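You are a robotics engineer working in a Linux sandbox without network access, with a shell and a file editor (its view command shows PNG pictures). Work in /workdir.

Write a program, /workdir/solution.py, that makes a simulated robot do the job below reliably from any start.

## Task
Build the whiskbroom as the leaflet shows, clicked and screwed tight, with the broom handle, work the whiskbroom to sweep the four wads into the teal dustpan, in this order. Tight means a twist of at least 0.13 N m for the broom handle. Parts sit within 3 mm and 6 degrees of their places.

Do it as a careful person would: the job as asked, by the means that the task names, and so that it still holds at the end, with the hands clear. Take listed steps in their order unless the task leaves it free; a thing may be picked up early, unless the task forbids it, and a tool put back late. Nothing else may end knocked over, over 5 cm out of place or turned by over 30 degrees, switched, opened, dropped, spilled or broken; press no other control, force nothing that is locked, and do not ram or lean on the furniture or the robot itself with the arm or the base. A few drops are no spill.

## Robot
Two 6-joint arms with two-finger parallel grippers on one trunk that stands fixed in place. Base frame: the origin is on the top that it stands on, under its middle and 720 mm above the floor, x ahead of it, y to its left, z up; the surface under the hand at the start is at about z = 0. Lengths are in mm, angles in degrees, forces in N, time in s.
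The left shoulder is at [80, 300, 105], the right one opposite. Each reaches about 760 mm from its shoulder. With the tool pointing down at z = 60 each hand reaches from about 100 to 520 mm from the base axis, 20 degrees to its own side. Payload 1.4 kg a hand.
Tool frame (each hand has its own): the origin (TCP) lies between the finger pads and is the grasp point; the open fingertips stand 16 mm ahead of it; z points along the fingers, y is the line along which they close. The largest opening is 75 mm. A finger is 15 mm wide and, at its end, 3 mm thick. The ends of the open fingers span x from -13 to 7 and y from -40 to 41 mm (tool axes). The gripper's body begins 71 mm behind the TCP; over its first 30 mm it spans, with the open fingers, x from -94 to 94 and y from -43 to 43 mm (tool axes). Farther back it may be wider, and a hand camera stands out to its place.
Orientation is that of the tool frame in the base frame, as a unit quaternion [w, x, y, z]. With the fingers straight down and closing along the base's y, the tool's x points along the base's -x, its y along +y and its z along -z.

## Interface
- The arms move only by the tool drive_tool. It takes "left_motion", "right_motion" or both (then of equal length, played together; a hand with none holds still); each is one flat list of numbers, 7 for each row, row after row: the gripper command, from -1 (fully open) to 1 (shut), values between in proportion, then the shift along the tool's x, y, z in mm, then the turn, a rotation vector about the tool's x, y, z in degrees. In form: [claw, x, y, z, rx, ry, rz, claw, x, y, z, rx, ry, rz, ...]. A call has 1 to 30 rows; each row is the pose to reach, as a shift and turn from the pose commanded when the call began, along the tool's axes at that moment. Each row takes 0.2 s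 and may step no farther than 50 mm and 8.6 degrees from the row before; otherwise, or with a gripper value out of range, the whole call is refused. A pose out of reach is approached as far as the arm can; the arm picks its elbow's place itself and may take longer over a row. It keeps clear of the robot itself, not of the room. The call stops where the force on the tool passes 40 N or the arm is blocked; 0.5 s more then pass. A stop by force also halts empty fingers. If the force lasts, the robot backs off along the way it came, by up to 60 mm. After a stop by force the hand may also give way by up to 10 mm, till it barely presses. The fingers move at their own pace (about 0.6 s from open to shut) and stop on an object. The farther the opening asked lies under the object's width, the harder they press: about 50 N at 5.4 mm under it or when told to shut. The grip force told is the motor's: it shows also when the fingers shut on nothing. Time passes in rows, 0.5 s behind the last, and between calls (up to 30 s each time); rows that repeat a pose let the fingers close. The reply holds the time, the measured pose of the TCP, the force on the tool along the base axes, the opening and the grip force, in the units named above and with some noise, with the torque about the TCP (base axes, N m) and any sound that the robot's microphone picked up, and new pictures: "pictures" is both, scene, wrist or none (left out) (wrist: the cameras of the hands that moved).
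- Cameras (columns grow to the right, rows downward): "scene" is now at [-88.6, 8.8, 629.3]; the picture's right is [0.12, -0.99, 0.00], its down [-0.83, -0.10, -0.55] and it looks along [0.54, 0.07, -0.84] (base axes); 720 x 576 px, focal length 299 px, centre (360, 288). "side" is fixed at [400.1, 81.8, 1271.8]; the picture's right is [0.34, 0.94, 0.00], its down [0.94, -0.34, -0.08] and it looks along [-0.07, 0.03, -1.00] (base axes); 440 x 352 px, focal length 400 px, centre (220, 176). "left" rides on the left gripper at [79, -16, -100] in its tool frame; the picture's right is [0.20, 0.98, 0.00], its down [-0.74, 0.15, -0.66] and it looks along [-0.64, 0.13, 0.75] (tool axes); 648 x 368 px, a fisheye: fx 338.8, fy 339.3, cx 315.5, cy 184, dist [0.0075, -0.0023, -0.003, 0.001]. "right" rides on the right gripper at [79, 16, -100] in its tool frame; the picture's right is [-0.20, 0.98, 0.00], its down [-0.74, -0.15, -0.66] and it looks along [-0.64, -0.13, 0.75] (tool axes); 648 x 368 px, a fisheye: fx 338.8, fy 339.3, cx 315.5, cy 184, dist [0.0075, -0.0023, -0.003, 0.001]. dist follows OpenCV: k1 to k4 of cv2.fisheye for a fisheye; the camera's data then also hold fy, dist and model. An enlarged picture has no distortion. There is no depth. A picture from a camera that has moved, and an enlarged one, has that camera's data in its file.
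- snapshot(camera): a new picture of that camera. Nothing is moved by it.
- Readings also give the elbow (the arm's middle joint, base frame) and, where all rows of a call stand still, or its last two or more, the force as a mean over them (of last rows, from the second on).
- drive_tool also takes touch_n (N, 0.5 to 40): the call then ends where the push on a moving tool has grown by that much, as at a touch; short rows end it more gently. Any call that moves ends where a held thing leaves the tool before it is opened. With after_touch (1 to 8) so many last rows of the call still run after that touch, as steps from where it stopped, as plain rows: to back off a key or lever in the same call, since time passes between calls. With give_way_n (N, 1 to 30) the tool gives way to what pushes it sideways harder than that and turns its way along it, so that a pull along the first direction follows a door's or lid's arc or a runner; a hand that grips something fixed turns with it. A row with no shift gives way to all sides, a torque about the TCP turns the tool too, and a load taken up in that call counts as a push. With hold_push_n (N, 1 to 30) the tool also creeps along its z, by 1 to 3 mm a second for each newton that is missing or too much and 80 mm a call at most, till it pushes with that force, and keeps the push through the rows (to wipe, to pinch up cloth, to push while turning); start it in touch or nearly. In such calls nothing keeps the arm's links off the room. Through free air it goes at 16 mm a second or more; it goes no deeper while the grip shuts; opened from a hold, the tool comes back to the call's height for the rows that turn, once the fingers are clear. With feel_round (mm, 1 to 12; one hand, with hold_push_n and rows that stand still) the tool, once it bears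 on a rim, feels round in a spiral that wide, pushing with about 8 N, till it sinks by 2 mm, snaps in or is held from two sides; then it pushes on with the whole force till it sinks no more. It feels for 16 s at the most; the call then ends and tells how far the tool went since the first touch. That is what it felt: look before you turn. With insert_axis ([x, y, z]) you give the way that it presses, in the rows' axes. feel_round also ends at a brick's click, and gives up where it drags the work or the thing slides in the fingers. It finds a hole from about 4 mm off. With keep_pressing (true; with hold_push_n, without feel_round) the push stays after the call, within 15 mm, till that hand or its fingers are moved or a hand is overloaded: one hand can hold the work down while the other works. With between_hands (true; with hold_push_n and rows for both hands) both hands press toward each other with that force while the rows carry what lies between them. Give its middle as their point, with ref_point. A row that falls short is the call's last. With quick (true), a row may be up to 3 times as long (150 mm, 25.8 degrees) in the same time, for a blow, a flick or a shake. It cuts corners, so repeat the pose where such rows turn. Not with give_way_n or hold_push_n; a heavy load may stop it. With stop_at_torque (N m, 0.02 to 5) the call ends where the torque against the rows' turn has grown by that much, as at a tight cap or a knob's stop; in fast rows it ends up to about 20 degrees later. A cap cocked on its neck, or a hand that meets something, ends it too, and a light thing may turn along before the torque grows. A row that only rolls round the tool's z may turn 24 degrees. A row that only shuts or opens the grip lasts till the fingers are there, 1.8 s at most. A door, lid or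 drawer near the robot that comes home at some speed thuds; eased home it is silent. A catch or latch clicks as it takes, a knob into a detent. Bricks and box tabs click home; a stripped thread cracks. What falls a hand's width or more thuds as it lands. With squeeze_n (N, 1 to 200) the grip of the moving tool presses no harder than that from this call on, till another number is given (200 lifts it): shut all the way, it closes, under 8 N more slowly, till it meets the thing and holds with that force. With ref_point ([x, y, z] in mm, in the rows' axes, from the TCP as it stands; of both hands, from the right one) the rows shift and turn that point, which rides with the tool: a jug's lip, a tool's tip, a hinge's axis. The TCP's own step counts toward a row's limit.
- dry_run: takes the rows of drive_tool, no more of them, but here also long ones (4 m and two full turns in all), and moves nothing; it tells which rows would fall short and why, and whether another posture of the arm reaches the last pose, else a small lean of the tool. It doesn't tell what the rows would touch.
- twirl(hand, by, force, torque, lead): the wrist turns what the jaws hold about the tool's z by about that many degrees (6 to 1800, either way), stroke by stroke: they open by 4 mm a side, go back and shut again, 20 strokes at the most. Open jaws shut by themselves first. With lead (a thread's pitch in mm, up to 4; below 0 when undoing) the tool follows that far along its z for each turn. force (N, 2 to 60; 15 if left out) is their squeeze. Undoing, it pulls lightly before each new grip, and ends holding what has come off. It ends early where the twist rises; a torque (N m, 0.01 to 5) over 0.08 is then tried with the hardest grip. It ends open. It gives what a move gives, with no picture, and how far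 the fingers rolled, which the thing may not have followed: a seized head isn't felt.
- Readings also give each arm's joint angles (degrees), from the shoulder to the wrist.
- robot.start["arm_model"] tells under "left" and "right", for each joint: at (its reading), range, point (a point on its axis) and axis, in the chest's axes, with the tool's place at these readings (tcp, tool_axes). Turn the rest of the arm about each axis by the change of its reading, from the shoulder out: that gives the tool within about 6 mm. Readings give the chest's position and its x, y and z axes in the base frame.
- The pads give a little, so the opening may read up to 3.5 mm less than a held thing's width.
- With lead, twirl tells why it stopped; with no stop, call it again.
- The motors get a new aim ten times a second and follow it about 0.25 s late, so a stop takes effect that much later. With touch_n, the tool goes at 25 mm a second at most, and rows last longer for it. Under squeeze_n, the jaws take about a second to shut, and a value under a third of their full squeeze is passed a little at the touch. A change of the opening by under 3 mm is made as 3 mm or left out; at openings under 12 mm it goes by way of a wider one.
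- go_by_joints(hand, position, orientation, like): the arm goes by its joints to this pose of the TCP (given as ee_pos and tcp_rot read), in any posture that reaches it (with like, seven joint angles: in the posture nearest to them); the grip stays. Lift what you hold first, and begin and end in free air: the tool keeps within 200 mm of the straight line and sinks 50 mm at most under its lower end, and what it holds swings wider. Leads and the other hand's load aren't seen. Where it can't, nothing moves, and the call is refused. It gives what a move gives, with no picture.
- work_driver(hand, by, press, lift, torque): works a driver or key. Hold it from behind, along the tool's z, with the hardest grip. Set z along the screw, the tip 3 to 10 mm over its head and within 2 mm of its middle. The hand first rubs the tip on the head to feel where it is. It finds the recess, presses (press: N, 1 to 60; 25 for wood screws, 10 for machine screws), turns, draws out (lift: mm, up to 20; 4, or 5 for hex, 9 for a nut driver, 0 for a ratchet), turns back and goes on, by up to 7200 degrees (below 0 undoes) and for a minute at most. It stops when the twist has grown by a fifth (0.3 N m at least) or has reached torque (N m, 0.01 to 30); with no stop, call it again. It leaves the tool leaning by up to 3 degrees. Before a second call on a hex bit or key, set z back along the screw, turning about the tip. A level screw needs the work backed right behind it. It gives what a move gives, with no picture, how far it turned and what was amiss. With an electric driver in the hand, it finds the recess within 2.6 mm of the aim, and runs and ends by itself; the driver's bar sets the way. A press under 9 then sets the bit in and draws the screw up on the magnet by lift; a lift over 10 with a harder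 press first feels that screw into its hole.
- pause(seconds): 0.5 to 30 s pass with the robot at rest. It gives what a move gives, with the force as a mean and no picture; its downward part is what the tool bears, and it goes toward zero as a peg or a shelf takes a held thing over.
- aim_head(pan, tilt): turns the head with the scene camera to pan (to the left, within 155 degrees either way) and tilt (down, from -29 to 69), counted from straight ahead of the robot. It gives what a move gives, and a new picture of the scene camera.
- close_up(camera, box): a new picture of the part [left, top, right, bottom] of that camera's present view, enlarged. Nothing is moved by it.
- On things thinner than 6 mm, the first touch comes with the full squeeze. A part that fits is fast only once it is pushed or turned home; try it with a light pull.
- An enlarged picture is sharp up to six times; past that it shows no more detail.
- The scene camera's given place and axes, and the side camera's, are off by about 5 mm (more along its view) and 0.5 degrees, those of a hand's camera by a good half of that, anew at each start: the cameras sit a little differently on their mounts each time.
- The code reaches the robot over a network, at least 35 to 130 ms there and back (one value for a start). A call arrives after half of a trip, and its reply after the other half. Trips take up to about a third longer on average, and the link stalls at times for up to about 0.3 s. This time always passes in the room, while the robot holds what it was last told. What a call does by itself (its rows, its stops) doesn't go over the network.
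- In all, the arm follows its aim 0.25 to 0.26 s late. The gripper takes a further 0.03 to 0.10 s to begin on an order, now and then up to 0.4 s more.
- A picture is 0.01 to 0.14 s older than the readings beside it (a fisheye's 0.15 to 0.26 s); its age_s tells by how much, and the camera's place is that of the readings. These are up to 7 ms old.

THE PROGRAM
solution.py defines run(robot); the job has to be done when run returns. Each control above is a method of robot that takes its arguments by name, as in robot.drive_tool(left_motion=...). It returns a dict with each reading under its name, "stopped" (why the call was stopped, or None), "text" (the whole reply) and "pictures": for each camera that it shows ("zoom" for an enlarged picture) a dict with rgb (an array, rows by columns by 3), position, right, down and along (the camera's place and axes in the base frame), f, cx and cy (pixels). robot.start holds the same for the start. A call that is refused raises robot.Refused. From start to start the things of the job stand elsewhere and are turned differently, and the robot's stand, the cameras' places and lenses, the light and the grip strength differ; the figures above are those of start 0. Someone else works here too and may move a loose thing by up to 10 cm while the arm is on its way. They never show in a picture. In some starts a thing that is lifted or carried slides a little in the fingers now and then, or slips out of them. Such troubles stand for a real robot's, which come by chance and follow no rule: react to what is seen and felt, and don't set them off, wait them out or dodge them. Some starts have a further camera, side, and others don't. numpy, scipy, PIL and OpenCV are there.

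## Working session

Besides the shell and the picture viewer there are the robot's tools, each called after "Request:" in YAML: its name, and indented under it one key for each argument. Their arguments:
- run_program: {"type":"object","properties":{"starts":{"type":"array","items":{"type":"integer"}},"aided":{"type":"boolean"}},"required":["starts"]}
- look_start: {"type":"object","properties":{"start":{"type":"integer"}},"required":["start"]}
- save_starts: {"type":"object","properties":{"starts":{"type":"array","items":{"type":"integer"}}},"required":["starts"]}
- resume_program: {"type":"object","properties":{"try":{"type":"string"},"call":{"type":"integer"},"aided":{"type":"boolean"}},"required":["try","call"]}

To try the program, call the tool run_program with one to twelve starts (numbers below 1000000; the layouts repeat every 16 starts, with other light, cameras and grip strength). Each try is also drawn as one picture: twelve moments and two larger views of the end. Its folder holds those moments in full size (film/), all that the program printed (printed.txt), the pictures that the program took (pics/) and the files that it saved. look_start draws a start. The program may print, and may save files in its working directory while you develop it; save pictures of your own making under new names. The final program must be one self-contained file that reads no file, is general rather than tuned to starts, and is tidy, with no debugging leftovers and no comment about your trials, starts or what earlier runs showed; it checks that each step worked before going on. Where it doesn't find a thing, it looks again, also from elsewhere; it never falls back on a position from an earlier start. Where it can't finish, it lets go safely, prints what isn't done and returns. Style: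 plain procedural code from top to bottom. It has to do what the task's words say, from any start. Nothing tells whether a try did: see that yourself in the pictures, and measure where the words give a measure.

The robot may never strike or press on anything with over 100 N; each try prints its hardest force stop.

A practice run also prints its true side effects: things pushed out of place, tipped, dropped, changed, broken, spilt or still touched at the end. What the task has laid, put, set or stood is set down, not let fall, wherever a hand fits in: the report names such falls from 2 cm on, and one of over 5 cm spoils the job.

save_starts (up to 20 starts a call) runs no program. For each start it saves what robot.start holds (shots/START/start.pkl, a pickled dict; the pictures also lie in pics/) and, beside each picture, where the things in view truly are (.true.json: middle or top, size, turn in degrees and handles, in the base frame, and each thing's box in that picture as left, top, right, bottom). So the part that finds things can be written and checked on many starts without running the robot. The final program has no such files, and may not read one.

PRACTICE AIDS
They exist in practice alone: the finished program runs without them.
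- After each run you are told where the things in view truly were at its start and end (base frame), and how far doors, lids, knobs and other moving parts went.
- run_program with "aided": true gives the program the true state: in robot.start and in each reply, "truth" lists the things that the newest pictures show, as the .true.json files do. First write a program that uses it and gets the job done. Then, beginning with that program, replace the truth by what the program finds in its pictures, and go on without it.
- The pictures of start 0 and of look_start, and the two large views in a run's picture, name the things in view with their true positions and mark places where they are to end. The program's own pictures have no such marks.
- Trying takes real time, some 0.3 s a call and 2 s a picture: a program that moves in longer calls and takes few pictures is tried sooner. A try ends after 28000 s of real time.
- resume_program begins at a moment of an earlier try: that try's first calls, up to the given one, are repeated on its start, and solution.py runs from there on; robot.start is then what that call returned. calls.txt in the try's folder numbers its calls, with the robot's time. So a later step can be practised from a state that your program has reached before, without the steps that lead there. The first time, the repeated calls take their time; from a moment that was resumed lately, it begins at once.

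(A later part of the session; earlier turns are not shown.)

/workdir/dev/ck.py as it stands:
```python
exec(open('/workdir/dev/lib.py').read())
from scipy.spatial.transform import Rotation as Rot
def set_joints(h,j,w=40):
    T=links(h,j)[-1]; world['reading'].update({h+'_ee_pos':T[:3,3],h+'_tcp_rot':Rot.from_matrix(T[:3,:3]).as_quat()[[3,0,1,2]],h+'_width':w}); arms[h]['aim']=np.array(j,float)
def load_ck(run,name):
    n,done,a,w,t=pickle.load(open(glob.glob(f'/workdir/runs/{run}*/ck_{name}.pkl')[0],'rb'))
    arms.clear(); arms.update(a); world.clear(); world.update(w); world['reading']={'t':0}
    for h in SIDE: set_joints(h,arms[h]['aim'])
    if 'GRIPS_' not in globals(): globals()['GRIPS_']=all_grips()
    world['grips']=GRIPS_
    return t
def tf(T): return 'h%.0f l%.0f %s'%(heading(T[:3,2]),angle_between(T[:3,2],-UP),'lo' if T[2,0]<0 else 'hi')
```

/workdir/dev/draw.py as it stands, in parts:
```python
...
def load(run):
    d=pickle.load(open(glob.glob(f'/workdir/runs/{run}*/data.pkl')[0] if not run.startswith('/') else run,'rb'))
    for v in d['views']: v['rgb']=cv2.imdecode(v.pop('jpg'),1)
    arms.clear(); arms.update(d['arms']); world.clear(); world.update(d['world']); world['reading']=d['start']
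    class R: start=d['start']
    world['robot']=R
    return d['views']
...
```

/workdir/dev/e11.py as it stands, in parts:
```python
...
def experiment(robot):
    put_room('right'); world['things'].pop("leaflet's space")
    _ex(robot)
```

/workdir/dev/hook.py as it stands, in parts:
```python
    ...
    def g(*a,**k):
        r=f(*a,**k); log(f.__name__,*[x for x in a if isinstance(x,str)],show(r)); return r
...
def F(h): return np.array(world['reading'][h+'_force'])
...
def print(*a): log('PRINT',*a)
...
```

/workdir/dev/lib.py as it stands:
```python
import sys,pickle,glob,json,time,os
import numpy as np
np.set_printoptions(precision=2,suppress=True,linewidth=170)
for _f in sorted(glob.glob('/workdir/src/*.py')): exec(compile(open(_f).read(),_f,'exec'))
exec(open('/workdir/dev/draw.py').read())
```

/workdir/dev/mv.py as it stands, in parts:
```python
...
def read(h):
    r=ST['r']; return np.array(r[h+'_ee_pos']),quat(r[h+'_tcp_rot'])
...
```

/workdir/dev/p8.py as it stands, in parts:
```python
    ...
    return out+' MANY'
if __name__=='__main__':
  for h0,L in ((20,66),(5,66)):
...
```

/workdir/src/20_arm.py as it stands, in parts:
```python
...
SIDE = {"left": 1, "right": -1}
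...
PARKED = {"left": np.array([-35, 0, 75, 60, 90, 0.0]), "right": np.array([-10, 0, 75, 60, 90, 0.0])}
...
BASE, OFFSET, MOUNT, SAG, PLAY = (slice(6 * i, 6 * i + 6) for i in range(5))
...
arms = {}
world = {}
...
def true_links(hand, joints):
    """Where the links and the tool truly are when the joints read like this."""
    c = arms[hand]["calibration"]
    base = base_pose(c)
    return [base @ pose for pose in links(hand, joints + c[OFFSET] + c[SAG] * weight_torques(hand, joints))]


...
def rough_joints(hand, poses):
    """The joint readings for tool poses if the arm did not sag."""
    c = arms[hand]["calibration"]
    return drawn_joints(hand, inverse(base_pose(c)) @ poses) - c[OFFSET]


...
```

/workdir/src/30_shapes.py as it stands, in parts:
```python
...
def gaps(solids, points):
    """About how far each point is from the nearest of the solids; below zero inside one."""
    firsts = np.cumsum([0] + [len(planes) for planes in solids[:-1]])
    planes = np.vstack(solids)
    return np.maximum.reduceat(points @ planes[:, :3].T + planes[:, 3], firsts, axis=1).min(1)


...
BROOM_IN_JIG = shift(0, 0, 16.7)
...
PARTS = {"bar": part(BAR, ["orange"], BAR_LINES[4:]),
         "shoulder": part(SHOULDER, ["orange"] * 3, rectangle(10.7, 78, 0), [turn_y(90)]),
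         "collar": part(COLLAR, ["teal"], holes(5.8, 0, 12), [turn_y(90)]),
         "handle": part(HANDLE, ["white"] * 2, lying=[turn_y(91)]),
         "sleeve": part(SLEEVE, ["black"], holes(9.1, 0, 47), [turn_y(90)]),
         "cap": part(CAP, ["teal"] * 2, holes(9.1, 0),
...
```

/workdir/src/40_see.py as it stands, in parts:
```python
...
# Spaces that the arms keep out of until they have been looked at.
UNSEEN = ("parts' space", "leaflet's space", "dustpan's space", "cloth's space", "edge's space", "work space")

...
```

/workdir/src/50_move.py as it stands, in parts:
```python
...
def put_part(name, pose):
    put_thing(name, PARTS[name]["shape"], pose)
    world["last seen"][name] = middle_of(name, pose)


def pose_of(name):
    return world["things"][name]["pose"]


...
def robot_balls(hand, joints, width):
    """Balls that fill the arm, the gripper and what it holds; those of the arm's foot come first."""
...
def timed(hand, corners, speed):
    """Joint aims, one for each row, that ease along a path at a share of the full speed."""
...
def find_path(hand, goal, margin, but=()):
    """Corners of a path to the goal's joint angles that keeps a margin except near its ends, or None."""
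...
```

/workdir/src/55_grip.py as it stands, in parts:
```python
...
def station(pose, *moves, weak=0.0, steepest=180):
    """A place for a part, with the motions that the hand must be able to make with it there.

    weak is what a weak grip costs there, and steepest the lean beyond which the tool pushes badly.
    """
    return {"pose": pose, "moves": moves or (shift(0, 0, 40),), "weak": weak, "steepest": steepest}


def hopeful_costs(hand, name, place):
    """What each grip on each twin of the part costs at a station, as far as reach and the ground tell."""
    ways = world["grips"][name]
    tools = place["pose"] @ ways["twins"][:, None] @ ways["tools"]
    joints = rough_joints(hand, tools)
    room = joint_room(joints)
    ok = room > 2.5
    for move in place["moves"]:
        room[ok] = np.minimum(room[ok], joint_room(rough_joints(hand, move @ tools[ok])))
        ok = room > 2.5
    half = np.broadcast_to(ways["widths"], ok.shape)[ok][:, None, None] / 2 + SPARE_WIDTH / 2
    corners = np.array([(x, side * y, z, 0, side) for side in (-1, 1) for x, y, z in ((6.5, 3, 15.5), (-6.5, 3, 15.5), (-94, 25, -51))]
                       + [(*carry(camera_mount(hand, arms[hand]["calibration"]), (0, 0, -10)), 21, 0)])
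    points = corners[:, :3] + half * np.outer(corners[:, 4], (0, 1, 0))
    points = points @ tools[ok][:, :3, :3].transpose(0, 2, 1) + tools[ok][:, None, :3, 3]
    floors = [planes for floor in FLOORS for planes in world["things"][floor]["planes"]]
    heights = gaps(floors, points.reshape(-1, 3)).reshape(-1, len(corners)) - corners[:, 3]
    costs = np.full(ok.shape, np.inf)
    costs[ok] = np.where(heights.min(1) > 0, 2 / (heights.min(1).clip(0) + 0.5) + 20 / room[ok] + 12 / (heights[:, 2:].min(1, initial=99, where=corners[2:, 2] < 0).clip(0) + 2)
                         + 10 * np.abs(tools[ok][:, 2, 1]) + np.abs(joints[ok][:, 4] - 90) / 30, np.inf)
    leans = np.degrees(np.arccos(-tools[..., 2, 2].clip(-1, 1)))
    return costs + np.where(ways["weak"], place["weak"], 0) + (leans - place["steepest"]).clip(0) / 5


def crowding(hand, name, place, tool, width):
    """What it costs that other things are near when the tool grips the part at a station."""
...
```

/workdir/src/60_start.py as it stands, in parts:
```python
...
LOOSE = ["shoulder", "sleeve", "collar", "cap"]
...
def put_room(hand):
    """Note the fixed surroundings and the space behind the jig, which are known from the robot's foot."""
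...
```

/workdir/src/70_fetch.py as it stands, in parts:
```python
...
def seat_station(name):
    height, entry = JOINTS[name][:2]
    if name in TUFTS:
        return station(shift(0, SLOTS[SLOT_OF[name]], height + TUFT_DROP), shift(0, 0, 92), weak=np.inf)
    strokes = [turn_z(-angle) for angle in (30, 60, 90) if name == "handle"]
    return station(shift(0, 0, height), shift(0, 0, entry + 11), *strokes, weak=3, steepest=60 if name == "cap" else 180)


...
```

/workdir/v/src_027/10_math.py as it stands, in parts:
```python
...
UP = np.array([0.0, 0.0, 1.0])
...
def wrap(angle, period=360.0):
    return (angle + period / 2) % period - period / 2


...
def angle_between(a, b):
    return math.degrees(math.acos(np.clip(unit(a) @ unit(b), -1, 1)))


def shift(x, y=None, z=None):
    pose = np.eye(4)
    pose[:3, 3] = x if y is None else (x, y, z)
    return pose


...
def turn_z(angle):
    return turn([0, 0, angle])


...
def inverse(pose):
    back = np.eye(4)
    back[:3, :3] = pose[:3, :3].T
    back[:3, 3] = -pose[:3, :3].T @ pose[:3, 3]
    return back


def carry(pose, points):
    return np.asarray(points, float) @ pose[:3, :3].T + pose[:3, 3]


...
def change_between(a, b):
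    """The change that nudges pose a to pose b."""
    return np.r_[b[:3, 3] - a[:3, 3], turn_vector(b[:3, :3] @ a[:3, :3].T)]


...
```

```bash
cd /workdir; ./lg 033_start122 1000 200 | sed -n 151,200p; cat > dev/q1.py <<'EOF'
exec(open('dev/ck.py').read())
d=pickle.load(open('runs/033_start122/data.pkl','rb'))
for f in d['forces']:
    if 608<=f[1]<=630: print(f[0],f[1],f[2].round(1),f[4].round(1),f[5],f[7])
EOF
python dev/q1.py
```

```text
[498 t=873] TRUTH handle (([0., 1., 225.]), 'yaw', 211.0, 'tilt', 0, 'bar', [408.0, 57.0, 95.0], 0)
[499 t=875] CHECKPOINT handle
[499 t=875] plan_move right sleeve ('h1 l14 lo', (25.5), ([0., -0., 274.]), True)
[507 t=887] best_pose sleeve (([30.3, -263.3, 12.9]), 'tilt', 90, 'yaw', -104, (0.75))
[507 t=887] plan_move right sleeve ('h-5 l15 lo', (25.5), ([0., -0., 227.]), True)
[514 t=900] settle 2 [1. -0.3 -0.3] [0. -0. -0.1]
[515 t=901] take right sleeve [0.0, 22.6]
[525 t=920] check_hold [0. 0.9 1.1 0.6 -0.4 0.1] at [-0.4 -0.6 299.3] share 0.86 [0.88, 0.9]
[530 t=932] settle 4 [-0.2 0.1 0.9] [0. -0. 0.]
[532 t=932] check_hold [0. -0. 0.1 0.4 -0.1 -0. ] at [-0.4 0.1 286.1] share 0.85 [0.92, 0.92]
[535 t=942] push right False
[538 t=945] height_seen left sleeve ((227.5), (-0.06))
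[538 t=945] TRUTH sleeve (([0., 1., 251.]), 'yaw', 206.0, 'tilt', 0, 'bar', [408.0, 57.0, 95.0], 0)
[539 t=947] CHECKPOINT sleeve
[540 t=951] plan_move right cap ('h49 l30 lo', np.int64(25), ([-150., 155., 41.]), False)
[550 t=968] best_pose cap (([-76. , -405.1, 1.3]), 'tilt', 0, 'yaw', -167, (0.71))
[550 t=968] plan_move right cap ('h53 l30 lo', np.int64(25), ([-150., 155., 41.]), False)
[557 t=985] settle 2 [-0.6 -0.1 -1.6] [0. 0.3 -0. ]
[558 t=986] take right cap [0.0, 23.8]
[563 t=999] check_hold [1.4 3.4 -1.1 -0.8 0.4 0.3] at [-151.3 160.9 61.3] share 0.88 [-1.0]
[567 t=1006] set_down right 
[576 t=1017] best_pose cap (([-152. , 153.2, 44.9]), 'tilt', 0, 'yaw', -149, (0.78))
[576 t=1017] plan_move right cap ('h71 l54 lo', np.int64(25), ([0., -0., 275.]), True)
[583 t=1031] settle 2 [-0.2 0.8 1.2] [0.4 -0.2 -0.1]
[584 t=1032] take right cap [0.0, 23.5]
[593 t=1047] check_hold [0.5 0.6 1.3 -0.8 1.4 0. ] at [2.4 1.8 298.8] share 0.79 [0.79, 0.73]
[597 t=1056] settle 3 [-0.3 0.4 -0.3] [-0.1 -0.3 -0.1]
[599 t=1056] check_hold [-0.2 -0. 0. -0.2 0.5 0. ] at [-0.6 0.6 284.6] share 0.82 [0.84, 0.78]
[600 t=1059] settle 1 [0.4 0. -0.6] [0. -0.2 -0. ]
[602 t=1059] check_hold [-0.2 -0.1 -0.1 -0.2 0.2 -0. ] at [0.3 0.1 284.4] share 0.82 [0.75, 0.68]
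[605 t=1067] HEARD snap
[605 t=1067] push right True
[607 t=1071] TRUTH cap (([0., 1., 288.]), 'yaw', 0.0, 'tilt', 0, 'bar', [408.0, 57.0, 95.0], 0)
[608 t=1072] CHECKPOINT cap
[620 t=1089] best_pose dustpan (([116.1, 450.3, 0. ]), 'tilt', 0, 'yaw', 165, (0.68))
[620 t=1089] survey_wads left (True, [([4., 3.]), ([-7., -2.]), ([1., 2.]), ([4., 3.]), ([2., 2.])], (([166.+132.j, 251.+129.j, 186. +34.j, 275. +66.j]), ([2.41, 2.18, 1. , 1.51]), ([116., 450.]), 165
[620 t=1089] plan_move left broom ('h5 l63 lo', np.int64(21), ([10., 480., 70.]), True)
[622 t=1100] TEXT the left forearm leant on something, up to 7 N
[622 t=1100] HEARD thud
[624 t=1101] PRINT the broom is not where it was seen
[625 t=1103] get_clear left None
[626 t=1104] get_clear right None
[635 t=1119] survey_wads left (True, [([3., 2.]), ([1., 3.]), ([1., 2.]), ([3., 2.]), ([1., 1.])], (([167.+132.j, 258.+136.j, 186. +34.j, 276. +65.j]), ([2.38, 2.3 , 1. , 1.51]), ([117., 451.]), 165))
[644 t=1134] best_pose broom (([-141.1, -92.8, 27.5]), 'tilt', 91, 'yaw', 105, (0.37))
[644 t=1134] PRINT the broom is not where it was seen
[645 t=1138] get_clear left None
[646 t=1139] get_clear right None
[661 t=1160] best_pose broom (([-72.5, -106. , 23.8]), 'tilt', 90, 'yaw', -53, (0.57))
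[661 t=1160] best_pose broom (([-136.5, 17.4, 25.9]), 'tilt', 90, 'yaw', -146, (0.48))
[661 t=1160] best_pose broom (([-52.4, -13.1, -7.9]), 'tilt', 28, 'yaw', 40, (0.29))
right 609 [-10.   0.  75.  60.  90.   0.] [-9.8 -0.2 75.6 59.2 90.7  0.8] [-1.9, 1.1, -3.3] None
left 610 [ 1.5 13.9 65.9 75.9 45.5 12.2] [ 1.4 14.5 64.8 76.3 45.8 11.5] [-3.0, -0.4, -1.9] None
left 613 [-45.5  10.4  76.   80.6  71.1 -82.4] [-45.4  11.3  75.2  80.8  70.6 -81.8] [3.5, 4.0, 3.0] None
left 617 [  7.5  18.5  89.2  72.3 136.9 -19.8] [  7.6  18.3  89.1  72.4 136.1 -20.5] [-1.6, 0.2, 1.1] None
left 621 [  7.5  18.5  89.2  72.3 136.9 -19.8] [  7.5  18.6  88.9  72.7 136.1 -20.2] [-4.1, 2.6, -1.4] None
left 622 [ 51.8   0.4  99.1  34.8 138.2  36. ] [ 52.    0.6  99.1  35.9 138.8  35.7] [-0.1, 0.6, -1.9] None
left 627 [ 51.8   0.4  99.1  34.8 138.2  36. ] [ 51.9   0.5  99.2  35.5 138.7  35.9] [1.3, -4.2, 2.6] None
left 628 [-67.8   4.2  97.4  71.8  54.5  67.9] [-67.7   4.1  97.3  71.7  55.4  67.3] [-1.5, -3.9, -2.5] None
```

```bash
cd /workdir; cat > dev/q1.py <<'EOF'
exec(open('dev/ck.py').read())
load_ck('033_start122','cap')
for name in world["built"]: del world["things"][name]
put_part("broom", BROOM_IN_JIG)
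world['things'].pop("dustpan's space",0)
a=np.array([7.5,18.5,89.2,72.3,136.9,-19.8]); b=np.array([51.8,0.4,99.1,34.8,138.2,36.])
set_joints('left',a,36); set_joints('right',PARKED['right'])
C=find_path('left',b,12); print(np.array(C))
S=world['things']['broom']['planes']
for p,q in zip(C,C[1:]):
  for t in np.linspace(0,1,12):
    j=p+(q-p)*t; B=robot_balls('left',j,36); g=gaps(S,B[:,:3])-B[:,3]
    P=true_links('left',j); top=carry(inverse(P[2]),(0,0,295))
    print(j.round(),'arm ball',g[:19].argmin(),g[:19].min().round(),'all',g.argmin(),g.min().round(),'cap top in forearm frame',top.round(), 'in link3',carry(inverse(P[3]),(0,0,295)).round())
EOF
python dev/q1.py; ls runs/033_start122/film runs/033_start122/pics | head -40
```

```text
[[  7.5   18.5   89.2   72.3  136.9  -19.8 ]
 [ 53.18   3.35 110.65  43.29 147.75 -10.23]
 [ 67.32   9.96 118.27  54.4  143.9    3.85]
 [ 51.8    0.4   99.1   34.8  138.2   36.  ]]
[  7.  18.  89.  72. 137. -20.] arm ball 16 130.0 all 42 106.0 cap top in forearm frame [ -27. -195.  282.] in link3 [ -25. -195.   43.]
[ 12.  17.  91.  70. 138. -19.] arm ball 16 111.0 all 41 96.0 cap top in forearm frame [ -34. -166.  301.] in link3 [ -43. -166.   44.]
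[ 16.  16.  93.  67. 139. -18.] arm ball 18 93.0 all 24 76.0 cap top in forearm frame [ -41. -137.  317.] in link3 [ -58. -137.   46.]
[ 20.  14.  95.  64. 140. -17.] arm ball 16 75.0 all 268 62.0 cap top in forearm frame [ -48. -107.  331.] in link3 [ -72. -107.   49.]
[ 24.  13.  97.  62. 141. -16.] arm ball 18 61.0 all 256 56.0 cap top in forearm frame [-54. -77. 343.] in link3 [-83. -77.  53.]
[ 28.  12.  99.  59. 142. -15.] arm ball 18 52.0 all 256 48.0 cap top in forearm frame [-60. -46. 353.] in link3 [-93. -46.  56.]
[ 32.  10. 101.  56. 143. -15.] arm ball 18 49.0 all 256 37.0 cap top in forearm frame [-66. -15. 361.] in link3 [-99. -15.  60.]
[ 37.   9. 103.  54. 144. -14.] arm ball 18 54.0 all 256 31.0 cap top in forearm frame [-70.  16. 367.] in link3 [-104.   16.   64.]
[ 41.   7. 105.  51. 145. -13.] arm ball 18 66.0 all 268 19.0 cap top in forearm frame [-75.  47. 370.] in link3 [-106.   47.   68.]
[ 45.   6. 107.  49. 146. -12.] arm ball 18 82.0 all 266 13.0 cap top in forearm frame [-78.  78. 371.] in link3 [-106.   78.   71.]
[ 49.   5. 109.  46. 147. -11.] arm ball 18 98.0 all 57 16.0 cap top in forearm frame [-81. 108. 370.] in link3 [-104.  108.   73.]
[ 53.   3. 111.  43. 148. -10.] arm ball 18 114.0 all 58 23.0 cap top in forearm frame [-83. 138. 367.] in link3 [-100.  138.   74.]
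[ 53.   3. 111.  43. 148. -10.] arm ball 18 114.0 all 58 23.0 cap top in forearm frame [-83. 138. 367.] in link3 [-100.  138.   74.]
[ 54.   4. 111.  44. 147.  -9.] arm ball 18 118.0 all 58 28.0 cap top in forearm frame [-89. 147. 360.] in link3 [-101.  147.   63.]
[ 56.   5. 112.  45. 147.  -8.] arm ball 18 123.0 all 58 34.0 cap top in forearm frame [-95. 156. 352.] in link3 [-100.  156.   52.]
[ 57.   5. 113.  46. 147.  -6.] arm ball 18 129.0 all 48 35.0 cap top in forearm frame [-100.  165.  344.] in link3 [-99. 165.  41.]
[ 58.   6. 113.  47. 146.  -5.] arm ball 16 135.0 all 48 42.0 cap top in forearm frame [-104.  174.  336.] in link3 [-97. 174.  30.]
[ 60.   6. 114.  48. 146.  -4.] arm ball 16 141.0 all 48 49.0 cap top in forearm frame [-109.  183.  328.] in link3 [-94. 183.  19.]
[ 61.   7. 115.  49. 146.  -3.] arm ball 16 147.0 all 48 56.0 cap top in forearm frame [-113.  191.  319.] in link3 [-91. 191.   9.]
[ 62.   8. 115.  50. 145.  -1.] arm ball 16 154.0 all 48 63.0 cap top in forearm frame [-116.  200.  311.] in link3 [-86. 200.  -1.]
[ 63.   8. 116.  51. 145.   0.] arm ball 16 160.0 all 48 71.0 cap top in forearm frame [-119.  208.  302.] in link3 [-81. 208. -10.]
[ 65.   9. 117.  52. 145.   1.] arm ball 16 167.0 all 48 78.0 cap top in forearm frame [-122.  217.  293.] in link3 [-76. 217. -19.]
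[ 66.   9. 118.  53. 144.   3.] arm ball 16 173.0 all 48 85.0 cap top in forearm frame [-124.  225.  283.] in link3 [-69. 225. -28.]
[ 67.  10. 118.  54. 144.   4.] arm ball 16 180.0 all 48 93.0 cap top in forearm frame [-126.  233.  274.] in link3 [-62. 233. -36.]
[ 67.  10. 118.  54. 144.   4.] arm ball 16 180.0 all 48 93.0 cap top in forearm frame [-126.  233.  274.] in link3 [-62. 233. -36.]
[ 66.   9. 117.  53. 143.   7.] arm ball 16 173.0 all 48 85.0 cap top in forearm frame [-118.  224.  288.] in link3 [-70. 224. -20.]
[ 64.   8. 115.  51. 143.  10.] arm ball 16 166.0 all 58 76.0 cap top in forearm frame [-110.  215.  301.] in link3 [-75. 215.  -3.]
[ 63.   7. 113.  49. 142.  13.] arm ball 16 159.0 all 58 67.0 cap top in forearm frame [-100.  206.  314.] in link3 [-78. 206.  15.]
[ 62.   6. 111.  47. 142.  16.] arm ball 16 152.0 all 58 61.0 cap top in forearm frame [-90. 197. 326.] in link3 [-79. 197.  34.]
[ 60.   6. 110.  45. 141.  18.] arm ball 16 145.0 all 48 52.0 cap top in forearm frame [-78. 187. 338.] in link3 [-79. 187.  53.]
[ 59.   5. 108.  44. 141.  21.] arm ball 16 138.0 all 48 43.0 cap top in forearm frame [-66. 177. 349.] in link3 [-75. 177.  72.]
[ 57.   4. 106.  42. 140.  24.] arm ball 18 131.0 all 48 33.0 cap top in forearm frame [-53. 168. 359.] in link3 [-70. 168.  91.]
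[ 56.   3. 104.  40. 140.  27.] arm ball 18 124.0 all 47 24.0 cap top in forearm frame [-38. 158. 369.] in link3 [-63. 158. 109.]
[ 55.   2. 103.  38. 139.  30.] arm ball 18 117.0 all 245 17.0 cap top in forearm frame [-23. 148. 378.] in link3 [-53. 148. 127.]
[ 53.   1. 101.  37. 139.  33.] arm ball 18 111.0 all 245 13.0 cap top in forearm frame [ -8. 138. 386.] in link3 [-41. 138. 145.]
[ 52.   0.  99.  35. 138.  36.] arm ball 18 110.0 all 47 6.0 cap top in forearm frame [  9. 128. 393.] in link3 [-27. 128. 161.]
runs/033_start122/film:
00_0s.png
01_42s.png
02_120s.png
03_168s.png
04_235s.png
05_364s.png
06_507s.png
07_778s.png
08_912s.png
09_1067s.png
10_1314s.png
11_1468s.png

runs/033_start122/pics:
000_left.json
000_left.png
000_right.json
000_right.png
000_scene.json
000_scene.png
000_side.json
000_side.png
006_zoom.json
006_zoom.png
010_zoom.json
010_zoom.png
015_zoom.json
015_zoom.png
019_zoom.json
019_zoom.png
023_zoom.json
023_zoom.png
026_zoom.json
026_zoom.png
031_zoom.json
031_zoom.png
035_zoom.json
035_zoom.png
040_zoom.json
```

```bash
cd /workdir; cat > dev/q1.py <<'EOF'
exec(open('dev/ck.py').read())
V=load('033_start122'); v=[v for v in V if v['n']==624][0]; 
d=pickle.load(open('runs/033_start122/data.pkl','rb')); F={f[1]:f for f in d['forces']}
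load_ck('033_start122','cap')
for name in world["built"]: del world["things"][name]
world['things'].pop("dustpan's space",0)
for n,p in v['things'].items():
    if n in PARTS: put_part(n,p)
print(list(world['things']))
arms['left']['calibration']=v['calibration']
set_joints('left',F[621][4],36); set_joints('right',F[609][4]); b=F[622][2]
C=find_path('left',b,12); print(np.array(C))
A=timed('left',[F[621][2]]+C[1:],1.0)+[b]; print(len(A),len(A)*.2+.5)
S=world['things']['broom']['planes']
for j in A:
    B=robot_balls('left',j,36); g=gaps(S,B[:,:3])-B[:,3]
    P=true_links('left',j); top=carry(inverse(P[2]),(0,0,295))
    print(j.round(),'arm ball',g[:19].argmin(),g[:19].min().round(),'all',g.argmin(),g.min().round(),'cap top in forearm frame',top.round(), 'in link3',carry(inverse(P[3]),(0,0,295)).round(),'link5',carry(inverse(P[5]),(0,0,295)).round())
EOF
python dev/q1.py
```

```text
['table', 'mat', 'posts', 'holders', 'room', "edge's space", "cloth's space", 'leaflet', 'broom', 'dustpan', 'amber wad', 'red wad', 'purple wad', 'green wad']
[[  7.55  18.58  88.87  72.65 136.1  -20.21]
 [ 53.13   3.34 110.66  43.33 147.74 -10.19]
 [ 67.27   9.95 118.28  54.43 143.9    3.9 ]
 [ 51.75   0.39  99.11  34.84 138.2   36.04]]
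23 5.1000000000000005
[ 10.  18.  90.  71. 138. -19.] arm ball 16 117.0 all 41 104.0 cap top in forearm frame [ -31. -177.  294.] in link3 [ -36. -177.   44.] link5 [ -66.  -81. -150.]
[ 16.  16.  93.  67. 139. -18.] arm ball 18 94.0 all 24 77.0 cap top in forearm frame [ -41. -139.  316.] in link3 [ -58. -139.   46.] link5 [ -76.  -50. -122.]
[ 22.  14.  96.  63. 140. -17.] arm ball 18 66.0 all 256 55.0 cap top in forearm frame [-51. -89. 339.] in link3 [-79. -89.  51.] link5 [-87. -16. -83.]
[ 29.  11.  99.  58. 142. -15.] arm ball 18 50.0 all 256 45.0 cap top in forearm frame [-61. -39. 355.] in link3 [-94. -39.  57.] link5 [-94.  14. -41.]
[ 36.   9. 103.  54. 144. -14.] arm ball 18 53.0 all 256 31.0 cap top in forearm frame [-70.  13. 366.] in link3 [-103.   13.   64.] link5 [-97.  39.   4.]
[ 43.   7. 106.  50. 145. -12.] arm ball 18 74.0 all 256 14.0 cap top in forearm frame [-77.  65. 371.] in link3 [-106.   65.   69.] link5 [-96.  62.  50.]
[ 50.   4. 109.  45. 147. -11.] arm ball 18 102.0 all 68 17.0 cap top in forearm frame [-82. 115. 370.] in link3 [-104.  115.   73.] link5 [-90.  82.  96.]
[ 56.   5. 112.  46. 147.  -7.] arm ball 18 123.0 all 47 33.0 cap top in forearm frame [-96. 157. 351.] in link3 [-100.  157.   50.] link5 [-87. 118. 118.]
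[ 61.   7. 115.  50. 146.  -2.] arm ball 16 148.0 all 48 58.0 cap top in forearm frame [-114.  193.  317.] in link3 [-90. 193.   6.] link5 [-85. 168. 120.]
[ 67.  10. 118.  54. 144.   4.] arm ball 16 177.0 all 48 90.0 cap top in forearm frame [-126.  230.  277.] in link3 [-65. 230. -34.] link5 [-80. 218. 121.]
[ 66.   9. 117.  53. 143.   7.] arm ball 16 172.0 all 48 85.0 cap top in forearm frame [-119.  224.  287.] in link3 [-70. 224. -21.] link5 [-95. 200. 122.]
[ 65.   8. 115.  51. 143.  10.] arm ball 16 165.0 all 58 76.0 cap top in forearm frame [-111.  215.  300.] in link3 [-75. 215.  -4.] link5 [-107.  177.  123.]
[ 63.   7. 113.  49. 142.  12.] arm ball 16 158.0 all 58 67.0 cap top in forearm frame [-101.  206.  313.] in link3 [-78. 206.  14.] link5 [-115.  152.  125.]
[ 62.   7. 111.  47. 142.  15.] arm ball 16 151.0 all 58 60.0 cap top in forearm frame [-91. 196. 326.] in link3 [-80. 196.  32.] link5 [-119.  127.  128.]
[ 60.   6. 110.  46. 141.  18.] arm ball 16 144.0 all 48 52.0 cap top in forearm frame [-79. 187. 337.] in link3 [-79. 187.  51.] link5 [-118.  102.  131.]
[ 59.   5. 108.  44. 141.  21.] arm ball 16 138.0 all 48 43.0 cap top in forearm frame [-67. 177. 349.] in link3 [-76. 177.  71.] link5 [-113.   79.  135.]
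[ 57.   4. 106.  42. 140.  24.] arm ball 18 131.0 all 48 33.0 cap top in forearm frame [-53. 167. 359.] in link3 [-71. 167.  90.] link5 [-104.   57.  138.]
[ 56.   3. 104.  40. 140.  27.] arm ball 18 123.0 all 47 24.0 cap top in forearm frame [-39. 157. 369.] in link3 [-63. 157. 109.] link5 [-91.  38. 142.]
[ 55.   2. 103.  38. 139.  30.] arm ball 18 116.0 all 245 16.0 cap top in forearm frame [-23. 147. 378.] in link3 [-53. 147. 127.] link5 [-75.  21. 146.]
[ 53.   1. 101.  37. 139.  33.] arm ball 18 111.0 all 245 12.0 cap top in forearm frame [ -7. 137. 386.] in link3 [-41. 137. 145.] link5 [-55.   9. 150.]
[ 52.   1. 100.  35. 138.  35.] arm ball 18 110.0 all 245 9.0 cap top in forearm frame [  4. 130. 391.] in link3 [-32. 130. 157.] link5 [-41.   2. 152.]
[ 52.   0.  99.  35. 138.  36.] arm ball 18 110.0 all 245 6.0 cap top in forearm frame [  9. 127. 393.] in link3 [-28. 127. 161.] link5 [-34.  -0. 153.]
[ 52.   0.  99.  35. 138.  36.] arm ball 18 110.0 all 245 6.0 cap top in forearm frame [  9. 127. 393.] in link3 [-28. 127. 161.] link5 [-34.  -0. 153.]
```

```bash
cd /workdir; ./lg 033_start112 1000 200 | grep -n "plan_move\|PRINT\|take\|GAVE\|CHECK" | head -60; grep -n "SLOT_OF\|^ORDER" v/src_027/*.py; python - <<'EOF'
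import pickle,numpy as np
L=pickle.load(open('/workdir/v/lay.pkl','rb'))
for s in range(16): b=L[s]['bristle bar']; print(s,b['centre'],b['yaw'])
EOF
```

```text
10:[52 t=107] CHECKPOINT ready
11:[53 t=110] plan_move left tuft 1 ('h0 l36 lo', (24.4), ([0., 13., 35.]), True)
12:[53 t=110] plan_move left tuft 1 ('h0 l36 lo', (24.4), ([0., 13., 35.]), True)
14:[62 t=121] take left tuft 1 [23.5, 75.0]
22:[91 t=163] CHECKPOINT tuft 1
23:[91 t=163] plan_move left tuft 4 ('h0 l39 lo', (24.4), ([0., -13., 35.]), True)
24:[91 t=163] plan_move left tuft 4 ('h0 l39 lo', (24.4), ([0., -13., 35.]), True)
26:[100 t=174] take left tuft 4 [23.7, 75.0]
36:[133 t=224] CHECKPOINT tuft 4
37:[133 t=224] plan_move left tuft 2 ('h0 l27 lo', (24.4), ([-0., 38., 35.]), True)
38:[133 t=224] plan_move left tuft 2 ('h0 l27 lo', (24.4), ([-0., 38., 35.]), True)
40:[141 t=234] take left tuft 2 [23.7, 75.0]
50:[172 t=279] CHECKPOINT tuft 2
51:[172 t=279] plan_move left tuft 5 ('h0 l42 lo', (24.4), ([-0., -38., 35.]), True)
52:[172 t=279] plan_move left tuft 5 ('h0 l42 lo', (24.4), ([-0., -38., 35.]), True)
54:[180 t=290] take left tuft 5 [23.7, 75.0]
62:[204 t=323] CHECKPOINT tuft 5
63:[204 t=323] plan_move left tuft 6 ('h0 l42 lo', (24.4), ([-0., -64., 35.]), True)
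64:[204 t=323] plan_move left tuft 6 ('h0 l42 lo', (24.4), ([-0., -64., 35.]), True)
66:[212 t=335] take left tuft 6 [23.7, 75.0]
76:[245 t=383] CHECKPOINT tuft 6
77:[245 t=383] plan_move left tuft 3 ('h90 l30 hi', (18.0), ([0., 64., 35.]), True)
78:[245 t=383] plan_move left tuft 3 ('h90 l39 hi', (11.6), ([-83., -64., 22.]), False)
80:[255 t=398] PRINT the fingers missed the tuft 3: they shut to 16.2 mm
83:[259 t=405] plan_move left tuft 3 ('h90 l30 hi', (18.0), ([0., 64., 35.]), True)
85:[267 t=417] PRINT the left hand found no way to take the tuft 3
88:[269 t=422] plan_move left tuft 3 ('h91 l39 hi', (11.6), ([-83., -65., 22.]), False)
90:[277 t=435] PRINT the left hand found no way to take the tuft 3
93:[279 t=440] plan_move left tuft 3 ('h91 l39 hi', (11.6), ([-83., -65., 21.]), False)
95:[287 t=450] PRINT the left hand found no way to take the tuft 3
98:[289 t=454] plan_move left tuft 3 ('h91 l39 hi', (11.6), ([-83., -65., 22.]), False)
100:[297 t=465] PRINT the left hand found no way to take the tuft 3
103:[299 t=469] plan_move left tuft 3 ('h90 l39 hi', (11.6), ([-83., -65., 22.]), False)
105:[307 t=482] PRINT the left hand found no way to take the tuft 3
108:[310 t=490] PRINT neither hand found a way to take the tuft 3
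109:[310 t=490] GAVE UP giving up after seven attempts
v/src_027/70_fetch.py:232:SLOT_OF = dict(zip(TUFTS, (3, 4, 5, 0, 1, 2)))
v/src_027/70_fetch.py:233:ORDER = [TUFTS[i] for i in (0, 3, 1, 4, 5, 2)] + ["shoulder", "collar", "handle", "sleeve", "cap"]
v/src_027/70_fetch.py:249:            goal = station(shift(0, SLOTS[SLOT_OF[name]], height + TUFT_DROP), shift(0, 0, 85))
0 [395.0, 41.0, 95.0] -92.0
1 [392.0, 36.0, 95.0] -89.0
2 [365.0, 40.0, 95.0] -90.0
3 [432.0, 39.0, 95.0] -91.0
4 [448.0, 29.0, 95.0] -83.0
5 [415.0, 40.0, 95.0] -90.0
6 [402.0, 38.0, 95.0] -89.0
7 [415.0, 40.0, 95.0] -90.0
8 [465.0, 40.0, 95.0] -90.0
9 [415.0, 40.0, 95.0] -90.0
10 [408.0, 56.0, 95.0] -89.0
11 [448.0, -8.0, 95.0] -93.0
12 [366.0, 36.0, 95.0] -94.0
13 [465.0, -10.0, 95.0] -90.0
14 [444.0, 14.0, 95.0] -86.0
15 [415.0, 40.0, 95.0] -90.0
```

```bash
cd /workdir; cat > dev/q2.py <<'EOF'
exec(open('dev/ck.py').read())
LAY=pickle.load(open('v/lay.pkl','rb'))
def tuft_layout(s,seed):
    load_ck('033_start112','ready'); T=LAY[s]; b=T['bristle bar']; K=inverse(shift(*b['centre'][:2],0)@turn_z(wrap(b['yaw']+90,180)))
    r=np.random.default_rng(seed)
    for h in SIDE:
        c=arms[h]['calibration']; c[:6]=change_between(np.eye(4),K); c[OFFSET]=r.normal(size=6)*(0,.5,.7,2.5,2,2.5)*(seed>0); set_joints(h,PARKED[h])
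    put_room('left')
    for k in ["leaflet's space",'leaflet']+LOOSE: world['things'].pop(k,0)
if __name__=='__main__':
  for run in glob.glob('runs/033*')+glob.glob('runs/027*'):
    try:
        load_ck(run[5:],'tuft6' if '033' in run and '115' not in run else 'ready'); print(run,arms['left']['calibration'][OFFSET],arms['left']['calibration'][SAG],arms['right']['calibration'][OFFSET])
    except Exception as e: print(run,e)
  load_ck('033_start112','tuft6'); name='tuft 3'; ways=world['grips'][name]
  here=station(pose_of(name),shift(0,0,45)); goal=seat_station(name)
  A,B=hopeful_costs('left',name,here),hopeful_costs('left',name,goal)
  for g in range(len(ways['tools'])):
    if np.isfinite(A[:,g].min()) or np.isfinite(B[:,g].min()):
        if ways['weak'][g]: continue
        t0,t1=A[:,g].argmin(),B[:,g].argmin(); a=here['pose']@ways['twins'][t0]@ways['tools'][g]; b=goal['pose']@ways['twins'][t1]@ways['tools'][g]
        if ways['costs'][g]-angle_between(a[:3,2],-UP)/40<1: print(ways['widths'][g],tf(a),'%.1f %.1f'%(A[t0,g],crowding('left',name,here,a,ways['widths'][g])),'|',tf(b),'%.1f %.1f'%(B[t1,g],crowding('left',name,goal,b,ways['widths'][g])),rough_joints('left',a).round(),rough_joints('left',shift(0,0,92)@b).round())
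EOF
python dev/q2.py
```

```text
runs/033_start115 [ 0.   -0.42  0.52  1.61 -0.73 -2.62] [0.   0.05 0.03 0.21 0.58 0.  ] [ 0.    0.   -0.33  0.1   1.07 -1.44]
runs/033_start125 [ 0.    0.07  0.19  3.82 -0.96 -0.82] [0.   0.05 0.03 0.24 0.71 0.  ] [ 0.    0.41  0.33  4.99  0.56 -2.1 ]
runs/033_start112 [ 0.    0.44  0.52 -0.1  -0.41 -0.99] [-0.    0.04  0.03  0.22  0.7   0.  ] [ 0.    0.17 -0.14  2.79 -0.12  0.9 ]
runs/033_start122 [ 0.    0.34  0.22 -0.61 -0.02  0.35] [-0.    0.05  0.02  0.21  0.61  0.  ] [ 0.    0.09 -0.34  1.81 -0.93 -1.95]
runs/033_start123 [ 0.   -0.24  0.26  0.02  2.21 -1.48] [0.   0.05 0.02 0.21 0.74 0.  ] [ 0.    0.5   0.09 -0.82  1.84  4.48]
runs/033_start121 [ 0.   -0.24  0.02 -0.19  0.77  5.21] [-0.    0.05  0.03  0.23  0.68  0.  ] [ 0.    0.57 -0.62 -0.46 -0.02  7.31]
runs/027_start99 [ 0.   -0.21  0.52  1.51 -0.77 -2.66] [-0.    0.04  0.03  0.22  0.67  0.  ] [ 0.    0.05 -0.26  0.09  1.1  -1.19]
runs/027_start96 [ 0.    0.28  0.28  0.16 -0.36 -1.16] [-0.    0.05  0.03  0.23  0.58  0.  ] [ 0.    0.15 -0.11  2.74 -0.11  1.03]
runs/027_start100 [ 0.   -0.62 -0.72 -4.33  1.35  2.23] [-0.    0.07  0.    0.12  0.73  0.  ] [ 0.    0.1  -0.03 -2.43 -0.72  2.88]
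runs/027_start105 [ 0.   -0.3  -0.03 -0.15  0.74  5.66] [-0.    0.05  0.02  0.22  0.58  0.  ] [ 0.    0.44 -0.58 -0.46 -0.03  7.3 ]
runs/027_start101 [ 0.    0.53  0.08 -2.45 -0.13  2.12] [-0.    0.06  0.02  0.19  0.61  0.  ] [ 0.    0.16 -0.2  -4.2   1.15  1.99]
runs/027_start106 [ 0.    0.43 -0.02 -0.48  0.06 -0.03] [-0.    0.04  0.03  0.26  0.62 -0.  ] [ 0.    0.18 -0.61  1.88 -0.86 -1.4 ]
runs/027_start98 [ 0.   -0.2   0.07  2.57  1.2  -2.05] [-0.    0.04  0.03  0.27  0.64  0.  ] [ 0.    0.03 -0.04 -1.83 -0.39  0.3 ]
24.4 h180 l3 hi 5.6 0.0 | h180 l3 hi inf inf [ -4.  -4. 113.  74.  91.  -5.] [ 26.  50.  13. 120.  88.  26.]
24.4 h0 l0 lo 3.6 0.0 | h0 l0 lo inf inf [ -5.  -7. 115.  72.  90.  -5.] [ 27.  49.  13. 118.  90.  26.]
24.4 h0 l3 lo 2.7 0.0 | h0 l3 lo inf inf [ -5. -10. 117.  70.  90.  -5.] [ 27.  48.  13. 116.  91.  27.]
24.4 h0 l6 lo 2.2 0.0 | h0 l6 lo inf inf [ -5. -13. 119.  68.  90.  -6.] [ 28.  47.  13. 114.  92.  27.]
24.4 h0 l9 lo 1.8 0.0 | h0 l9 lo inf inf [ -5. -16. 121.  66.  89.  -6.] [ 29.  46.  13. 113.  94.  28.]
24.4 h0 l12 lo 1.6 0.0 | h0 l12 lo inf inf [ -6. -19. 123.  64.  89.  -6.] [ 29.  39.  27. 104.  95.  28.]
24.4 h0 l15 lo 1.4 0.1 | h0 l15 lo inf inf [ -6. -22. 125.  62.  88.  -6.] [30. 32. 38. 96. 97. 29.]
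24.4 h0 l18 lo 1.3 1.5 | h0 l18 lo inf inf [ -6. -25. 128.  60.  88.  -7.] [31. 28. 46. 91. 98. 29.]
24.4 h0 l21 lo 1.2 inf | h0 l21 lo inf 0.3 [ -7. -28. 130.  58.  87.  -7.] [ 31.  24.  53.  86. 100.  29.]
24.4 h0 l24 lo 1.2 inf | h0 l24 lo 3.4 0.3 [ -7. -31. 132.  56.  87.  -7.] [ 32.  20.  58.  81. 102.  29.]
24.4 h0 l27 lo 1.1 inf | h0 l27 lo 2.3 0.3 [ -8. -34. 134.  54.  86.  -7.] [ 33.  17.  63.  77. 103.  30.]
24.4 h0 l30 lo 1.1 inf | h0 l30 lo 1.9 0.4 [ -8. -37. 136.  52.  85.  -8.] [ 33.  14.  68.  72. 105.  30.]
24.4 h0 l33 lo 1.0 inf | h0 l33 lo 1.7 0.4 [ -9. -41. 138.  50.  85.  -8.] [ 34.  11.  73.  68. 107.  30.]
24.4 h0 l36 lo 1.0 inf | h0 l36 lo 1.6 0.4 [-10. -44. 140.  49.  84.  -8.] [ 35.   8.  77.  64. 109.  30.]
24.4 h0 l39 lo 1.0 inf | h0 l39 lo 1.5 0.4 [-11. -47. 143.  47.  83.  -9.] [ 36.   5.  82.  60. 110.  29.]
24.4 h0 l42 lo 1.1 inf | h0 l42 lo 1.5 0.4 [-11. -51. 145.  45.  82.  -9.] [ 37.   3.  86.  56. 112.  29.]
24.4 h0 l45 lo 1.2 inf | h0 l45 lo 1.5 0.4 [-12. -54. 147.  44.  81.  -9.] [ 38.   0.  90.  51. 114.  29.]
24.4 h0 l48 lo 1.3 inf | h0 l48 lo 1.5 0.4 [-14. -58. 149.  43.  79.  -9.] [ 39.  -2.  94.  47. 116.  28.]
24.4 h0 l51 lo 1.4 inf | h0 l51 lo 1.6 0.4 [-15. -62. 151.  41.  78. -10.] [ 39.  -4.  97.  43. 118.  28.]
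24.4 h0 l54 lo 1.6 inf | h0 l54 lo 1.6 0.3 [-16. -65. 153.  40.  76. -10.] [ 40.  -6. 101.  38. 120.  27.]
24.4 h0 l57 lo 1.8 inf | h0 l57 lo 1.7 0.3 [-18. -69. 155.  39.  74. -10.] [ 41.  -8. 105.  34. 122.  26.]
24.4 h0 l60 lo 2.2 inf | h0 l60 lo 1.8 0.3 [-20. -73. 157.  38.  72. -11.] [ 42. -10. 109.  29. 124.  25.]
24.4 h0 l63 lo 2.8 inf | h0 l63 lo 1.9 0.3 [-22. -77. 159.  37.  69. -11.] [ 43. -12. 112.  24. 126.  24.]
24.4 h0 l66 lo 4.2 inf | h0 l66 lo 2.0 0.2 [-25. -82. 162.  37.  67. -11.] [ 44. -13. 116.  19. 128.  22.]
24.4 h0 l69 lo inf inf | h0 l69 lo 2.1 0.2 [-28. -86. 164.  37.  64. -11.] [ 45. -15. 119.  14. 130.  21.]
24.4 h0 l72 lo inf inf | h0 l72 lo 2.3 0.2 [-31. -91. 166.  37.  60. -11.] [ 46. -16. 123.   8. 131.  19.]
24.4 h0 l75 lo inf inf | h0 l75 lo 2.4 0.2 [-34. -96. 167.  37.  56. -10.] [ 46. -17. 126.   2. 133.  17.]
24.4 h0 l78 lo inf inf | h0 l78 lo 2.6 0.1 [ -38. -101.  169.   38.   52.  -10.] [ 47. -18. 130.  -4. 134.  14.]
24.4 h0 l81 lo inf inf | h0 l81 lo 2.8 0.1 [ -42. -107.  171.   39.   47.   -9.] [ 48. -18. 133. -11. 135.  12.]
24.4 h0 l84 lo inf inf | h0 l84 lo 3.1 0.1 [ -46. -113.  173.   40.   43.   -7.] [ 48. -18. 137. -19. 137.   9.]
24.4 h0 l87 lo inf inf | h0 l87 lo 3.6 0.0 [ -51. -121.  175.   42.   38.   -4.] [ 49. -18. 140. -26. 137.   6.]
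24.4 h0 l90 lo inf inf | h0 l90 lo 4.7 0.1 [ -55. -131.  177.   46.   34.   -1.] [ 49. -17. 143. -35. 138.   3.]
18.0 h-90 l84 hi inf inf | h-90 l84 hi 9.5 inf [-45.  46. 113. 103.  48.   8.] [  3.  17. 110.  42.   6. 103.]
18.0 h-90 l81 hi inf inf | h-90 l81 hi 9.3 inf [-45.  43. 113. 101.  48.  10.] [  3.  17. 106.  50.   9.  98.]
18.0 h-90 l78 hi inf inf | h-90 l78 hi 6.4 4.4 [-46.  41. 113.  99.  49.  13.] [  2.  17. 104.  55.  12.  95.]
18.0 h-90 l75 hi inf inf | h-90 l75 hi 5.2 1.7 [-46.  38. 114.  98.  50.  16.] [  2.  17. 102.  58.  15.  94.]
18.0 h-90 l72 hi inf inf | h-90 l72 hi 4.5 0.8 [-45.  35. 114.  96.  50.  18.] [  3.  17. 101.  60.  18.  94.]
18.0 h-90 l69 hi inf inf | h-90 l69 hi 4.0 0.3 [-45.  33. 114.  95.  51.  20.] [ 3. 16. 99. 63. 21. 94.]
18.0 h-90 l66 hi inf inf | h-90 l66 hi 3.6 0.0 [-45.  30. 114.  93.  52.  23.] [ 3. 16. 97. 64. 24. 94.]
18.0 h-90 l63 hi inf inf | h-90 l63 hi 3.5 0.0 [-45.  28. 115.  92.  53.  25.] [ 3. 15. 96. 66. 27. 95.]
18.0 h-90 l60 hi inf inf | h-90 l60 hi 3.4 0.0 [-44.  25. 115.  91.  54.  28.] [ 4. 15. 94. 68. 30. 95.]
18.0 h-90 l57 hi inf inf | h-90 l57 hi 3.3 0.0 [-44.  23. 115.  89.  55.  30.] [ 4. 15. 92. 70. 33. 96.]
18.0 h-90 l54 hi inf inf | h-90 l54 hi 3.3 0.0 [-43.  20. 116.  88.  56.  32.] [ 5. 15. 90. 71. 36. 96.]
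18.0 h-90 l51 hi inf inf | h-90 l51 hi 3.3 0.0 [-43.  18. 116.  87.  57.  34.] [ 5. 15. 88. 73. 39. 97.]
18.0 h-90 l48 hi inf inf | h-90 l48 hi 3.3 0.0 [-42.  15. 116.  86.  59.  36.] [ 6. 15. 86. 75. 42. 97.]
18.0 h-90 l45 hi inf inf | h-90 l45 hi 3.4 0.0 [-41.  13. 117.  85.  60.  39.] [ 7. 15. 84. 76. 45. 98.]
18.0 h-90 l42 hi inf inf | h-90 l42 hi 3.5 0.0 [-41.  11. 117.  83.  61.  41.] [ 7. 15. 82. 78. 48. 99.]
18.0 h-90 l39 hi inf inf | h-90 l39 hi 3.8 0.0 [-40.   9. 117.  82.  63.  43.] [  8.  16.  80.  79.  51. 100.]
18.0 h-90 l36 hi inf inf | h-90 l36 hi 4.3 0.0 [-39.   6. 118.  81.  64.  45.] [  9.  16.  78.  81.  54. 101.]
18.0 h-90 l33 hi inf inf | h-90 l33 hi 5.2 0.0 [-38.   4. 118.  80.  66.  47.] [ 10.  17.  75.  83.  57. 101.]
18.0 h-90 l30 hi inf inf | h-90 l30 hi 7.2 0.0 [-36.   2. 118.  79.  68.  49.] [ 11.  17.  73.  85.  60. 102.]
18.0 h90 l24 hi 7.9 0.0 | h-90 l24 hi inf inf [ 25.  -9. 125.  75. 112. -63.] [ 14.  19.  68.  88.  67. 104.]
18.0 h90 l21 hi 7.0 0.0 | h-90 l21 hi inf inf [ 24. -10. 125.  74. 109. -66.] [ 15.  20.  65.  90.  70. 105.]
18.0 h90 l18 hi 6.3 0.0 | h-90 l18 hi inf inf [ 22. -12. 124.  74. 107. -68.] [ 16.  21.  62.  93.  72. 106.]
18.0 h90 l15 hi 5.9 0.0 | h-90 l15 hi inf inf [ 19. -13. 124.  74. 104. -71.] [ 17.  22.  59.  95.  75. 107.]
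18.0 h90 l12 hi 5.6 0.0 | h-90 l12 hi inf inf [ 17. -14. 124.  74. 101. -73.] [ 19.  24.  56.  97.  78. 108.]
18.0 h90 l9 hi 5.4 0.0 | h-90 l9 hi inf inf [ 15. -15. 124.  74.  99. -76.] [ 20.  25.  53. 100.  81. 109.]
18.0 h90 l6 hi 5.4 0.0 | h-90 l6 hi inf inf [ 12. -16. 124.  74.  96. -78.] [ 21.  27.  49. 102.  84. 111.]
18.0 h-90 l3 hi 5.2 0.0 | h-90 l3 hi inf inf [-20. -13. 121.  74.  88.  69.] [ 22.  29.  45. 105.  87. 112.]
18.0 h90 l0 lo 4.8 0.0 | h90 l0 lo inf inf [-18. -14. 121.  74.  91.  71.] [ 24.  32.  40. 108.  90. 113.]
18.0 h90 l3 lo 4.7 0.0 | h90 l3 lo inf inf [-16. -15. 121.  73.  93.  74.] [ 25.  34.  35. 112.  92. 114.]
18.0 h90 l6 lo 4.7 0.0 | h90 l6 lo inf inf [-13. -16. 122.  73.  96.  76.] [ 26.  38.  28. 117.  95. 116.]
18.0 h90 l9 lo 4.9 0.0 | h90 l9 lo inf inf [-10. -17. 122.  73.  99.  79.] [ 28.  46.  13. 125.  98. 117.]
18.0 h90 l12 lo 5.1 0.0 | h90 l12 lo inf inf [ -8. -17. 122.  74. 102.  81.] [ 29.  46.  13. 126. 100. 119.]
18.0 h90 l15 lo 5.6 0.0 | h90 l15 lo inf inf [ -5. -17. 122.  74. 105.  84.] [ 30.  47.  13. 127. 103. 120.]
18.0 h90 l18 lo 6.3 0.0 | h90 l18 lo inf inf [ -2. -17. 122.  74. 108.  87.] [ 31.  47.  13. 129. 105. 122.]
18.0 h90 l21 lo 7.4 0.0 | h90 l21 lo inf inf [  0. -17. 122.  75. 111.  90.] [ 32.  48.  13. 130. 108. 123.]
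18.0 h90 l39 lo inf inf | h-90 l39 lo 9.0 0.0 [ 16. -12. 122.  81. 127. 109.] [ 19.  20.  61.  85.  53. -67.]
18.0 h90 l42 lo inf inf | h-90 l42 lo 5.8 0.0 [ 18. -10. 122.  83. 130. 113.] [ 18.  19.  64.  83.  50. -67.]
18.0 h90 l45 lo inf inf | h-90 l45 lo 4.7 0.0 [ 21.  -9. 122.  85. 132. 117.] [ 17.  18.  66.  81.  47. -68.]
18.0 h90 l48 lo inf inf | h-90 l48 lo 4.1 0.0 [ 23.  -7. 122.  87. 134. 121.] [ 15.  17.  69.  80.  44. -69.]
18.0 h90 l51 lo inf inf | h-90 l51 lo 3.8 0.0 [ 25.  -5. 122.  89. 135. 125.] [ 14.  16.  72.  78.  41. -69.]
18.0 h90 l54 lo inf inf | h-90 l54 lo 3.6 0.0 [ 27.  -3. 122.  91. 137. 129.] [ 13.  15.  74.  76.  37. -70.]
18.0 h90 l57 lo inf inf | h-90 l57 lo 3.6 0.0 [ 28.  -0. 122.  93. 138. 133.] [ 12.  14.  76.  74.  34. -71.]
18.0 h90 l60 lo inf inf | h-90 l60 lo 3.5 0.0 [ 30.   2. 122.  95. 139. 137.] [ 11.  14.  79.  72.  31. -71.]
18.0 h90 l63 lo inf inf | h-90 l63 lo 3.6 0.0 [ 31.   5. 122.  97. 140. 142.] [ 10.  13.  81.  70.  28. -71.]
18.0 h90 l66 lo inf inf | h-90 l66 lo 3.6 0.0 [ 33.   7. 122.  99. 141. 146.] [  9.  13.  83.  69.  25. -72.]
18.0 h90 l69 lo inf inf | h-90 l69 lo 3.9 0.0 [ 34.  10. 122. 102. 142. 150.] [  8.  12.  86.  66.  22. -72.]
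18.0 h90 l72 lo inf inf | h-90 l72 lo 4.4 0.0 [ 35.  13. 122. 104. 142. 155.] [  7.  12.  88.  64.  19. -72.]
18.0 h90 l75 lo inf inf | h-90 l75 lo 5.5 0.1 [ 36.  16. 122. 106. 143. 159.] [  6.  11.  90.  62.  16. -71.]
```

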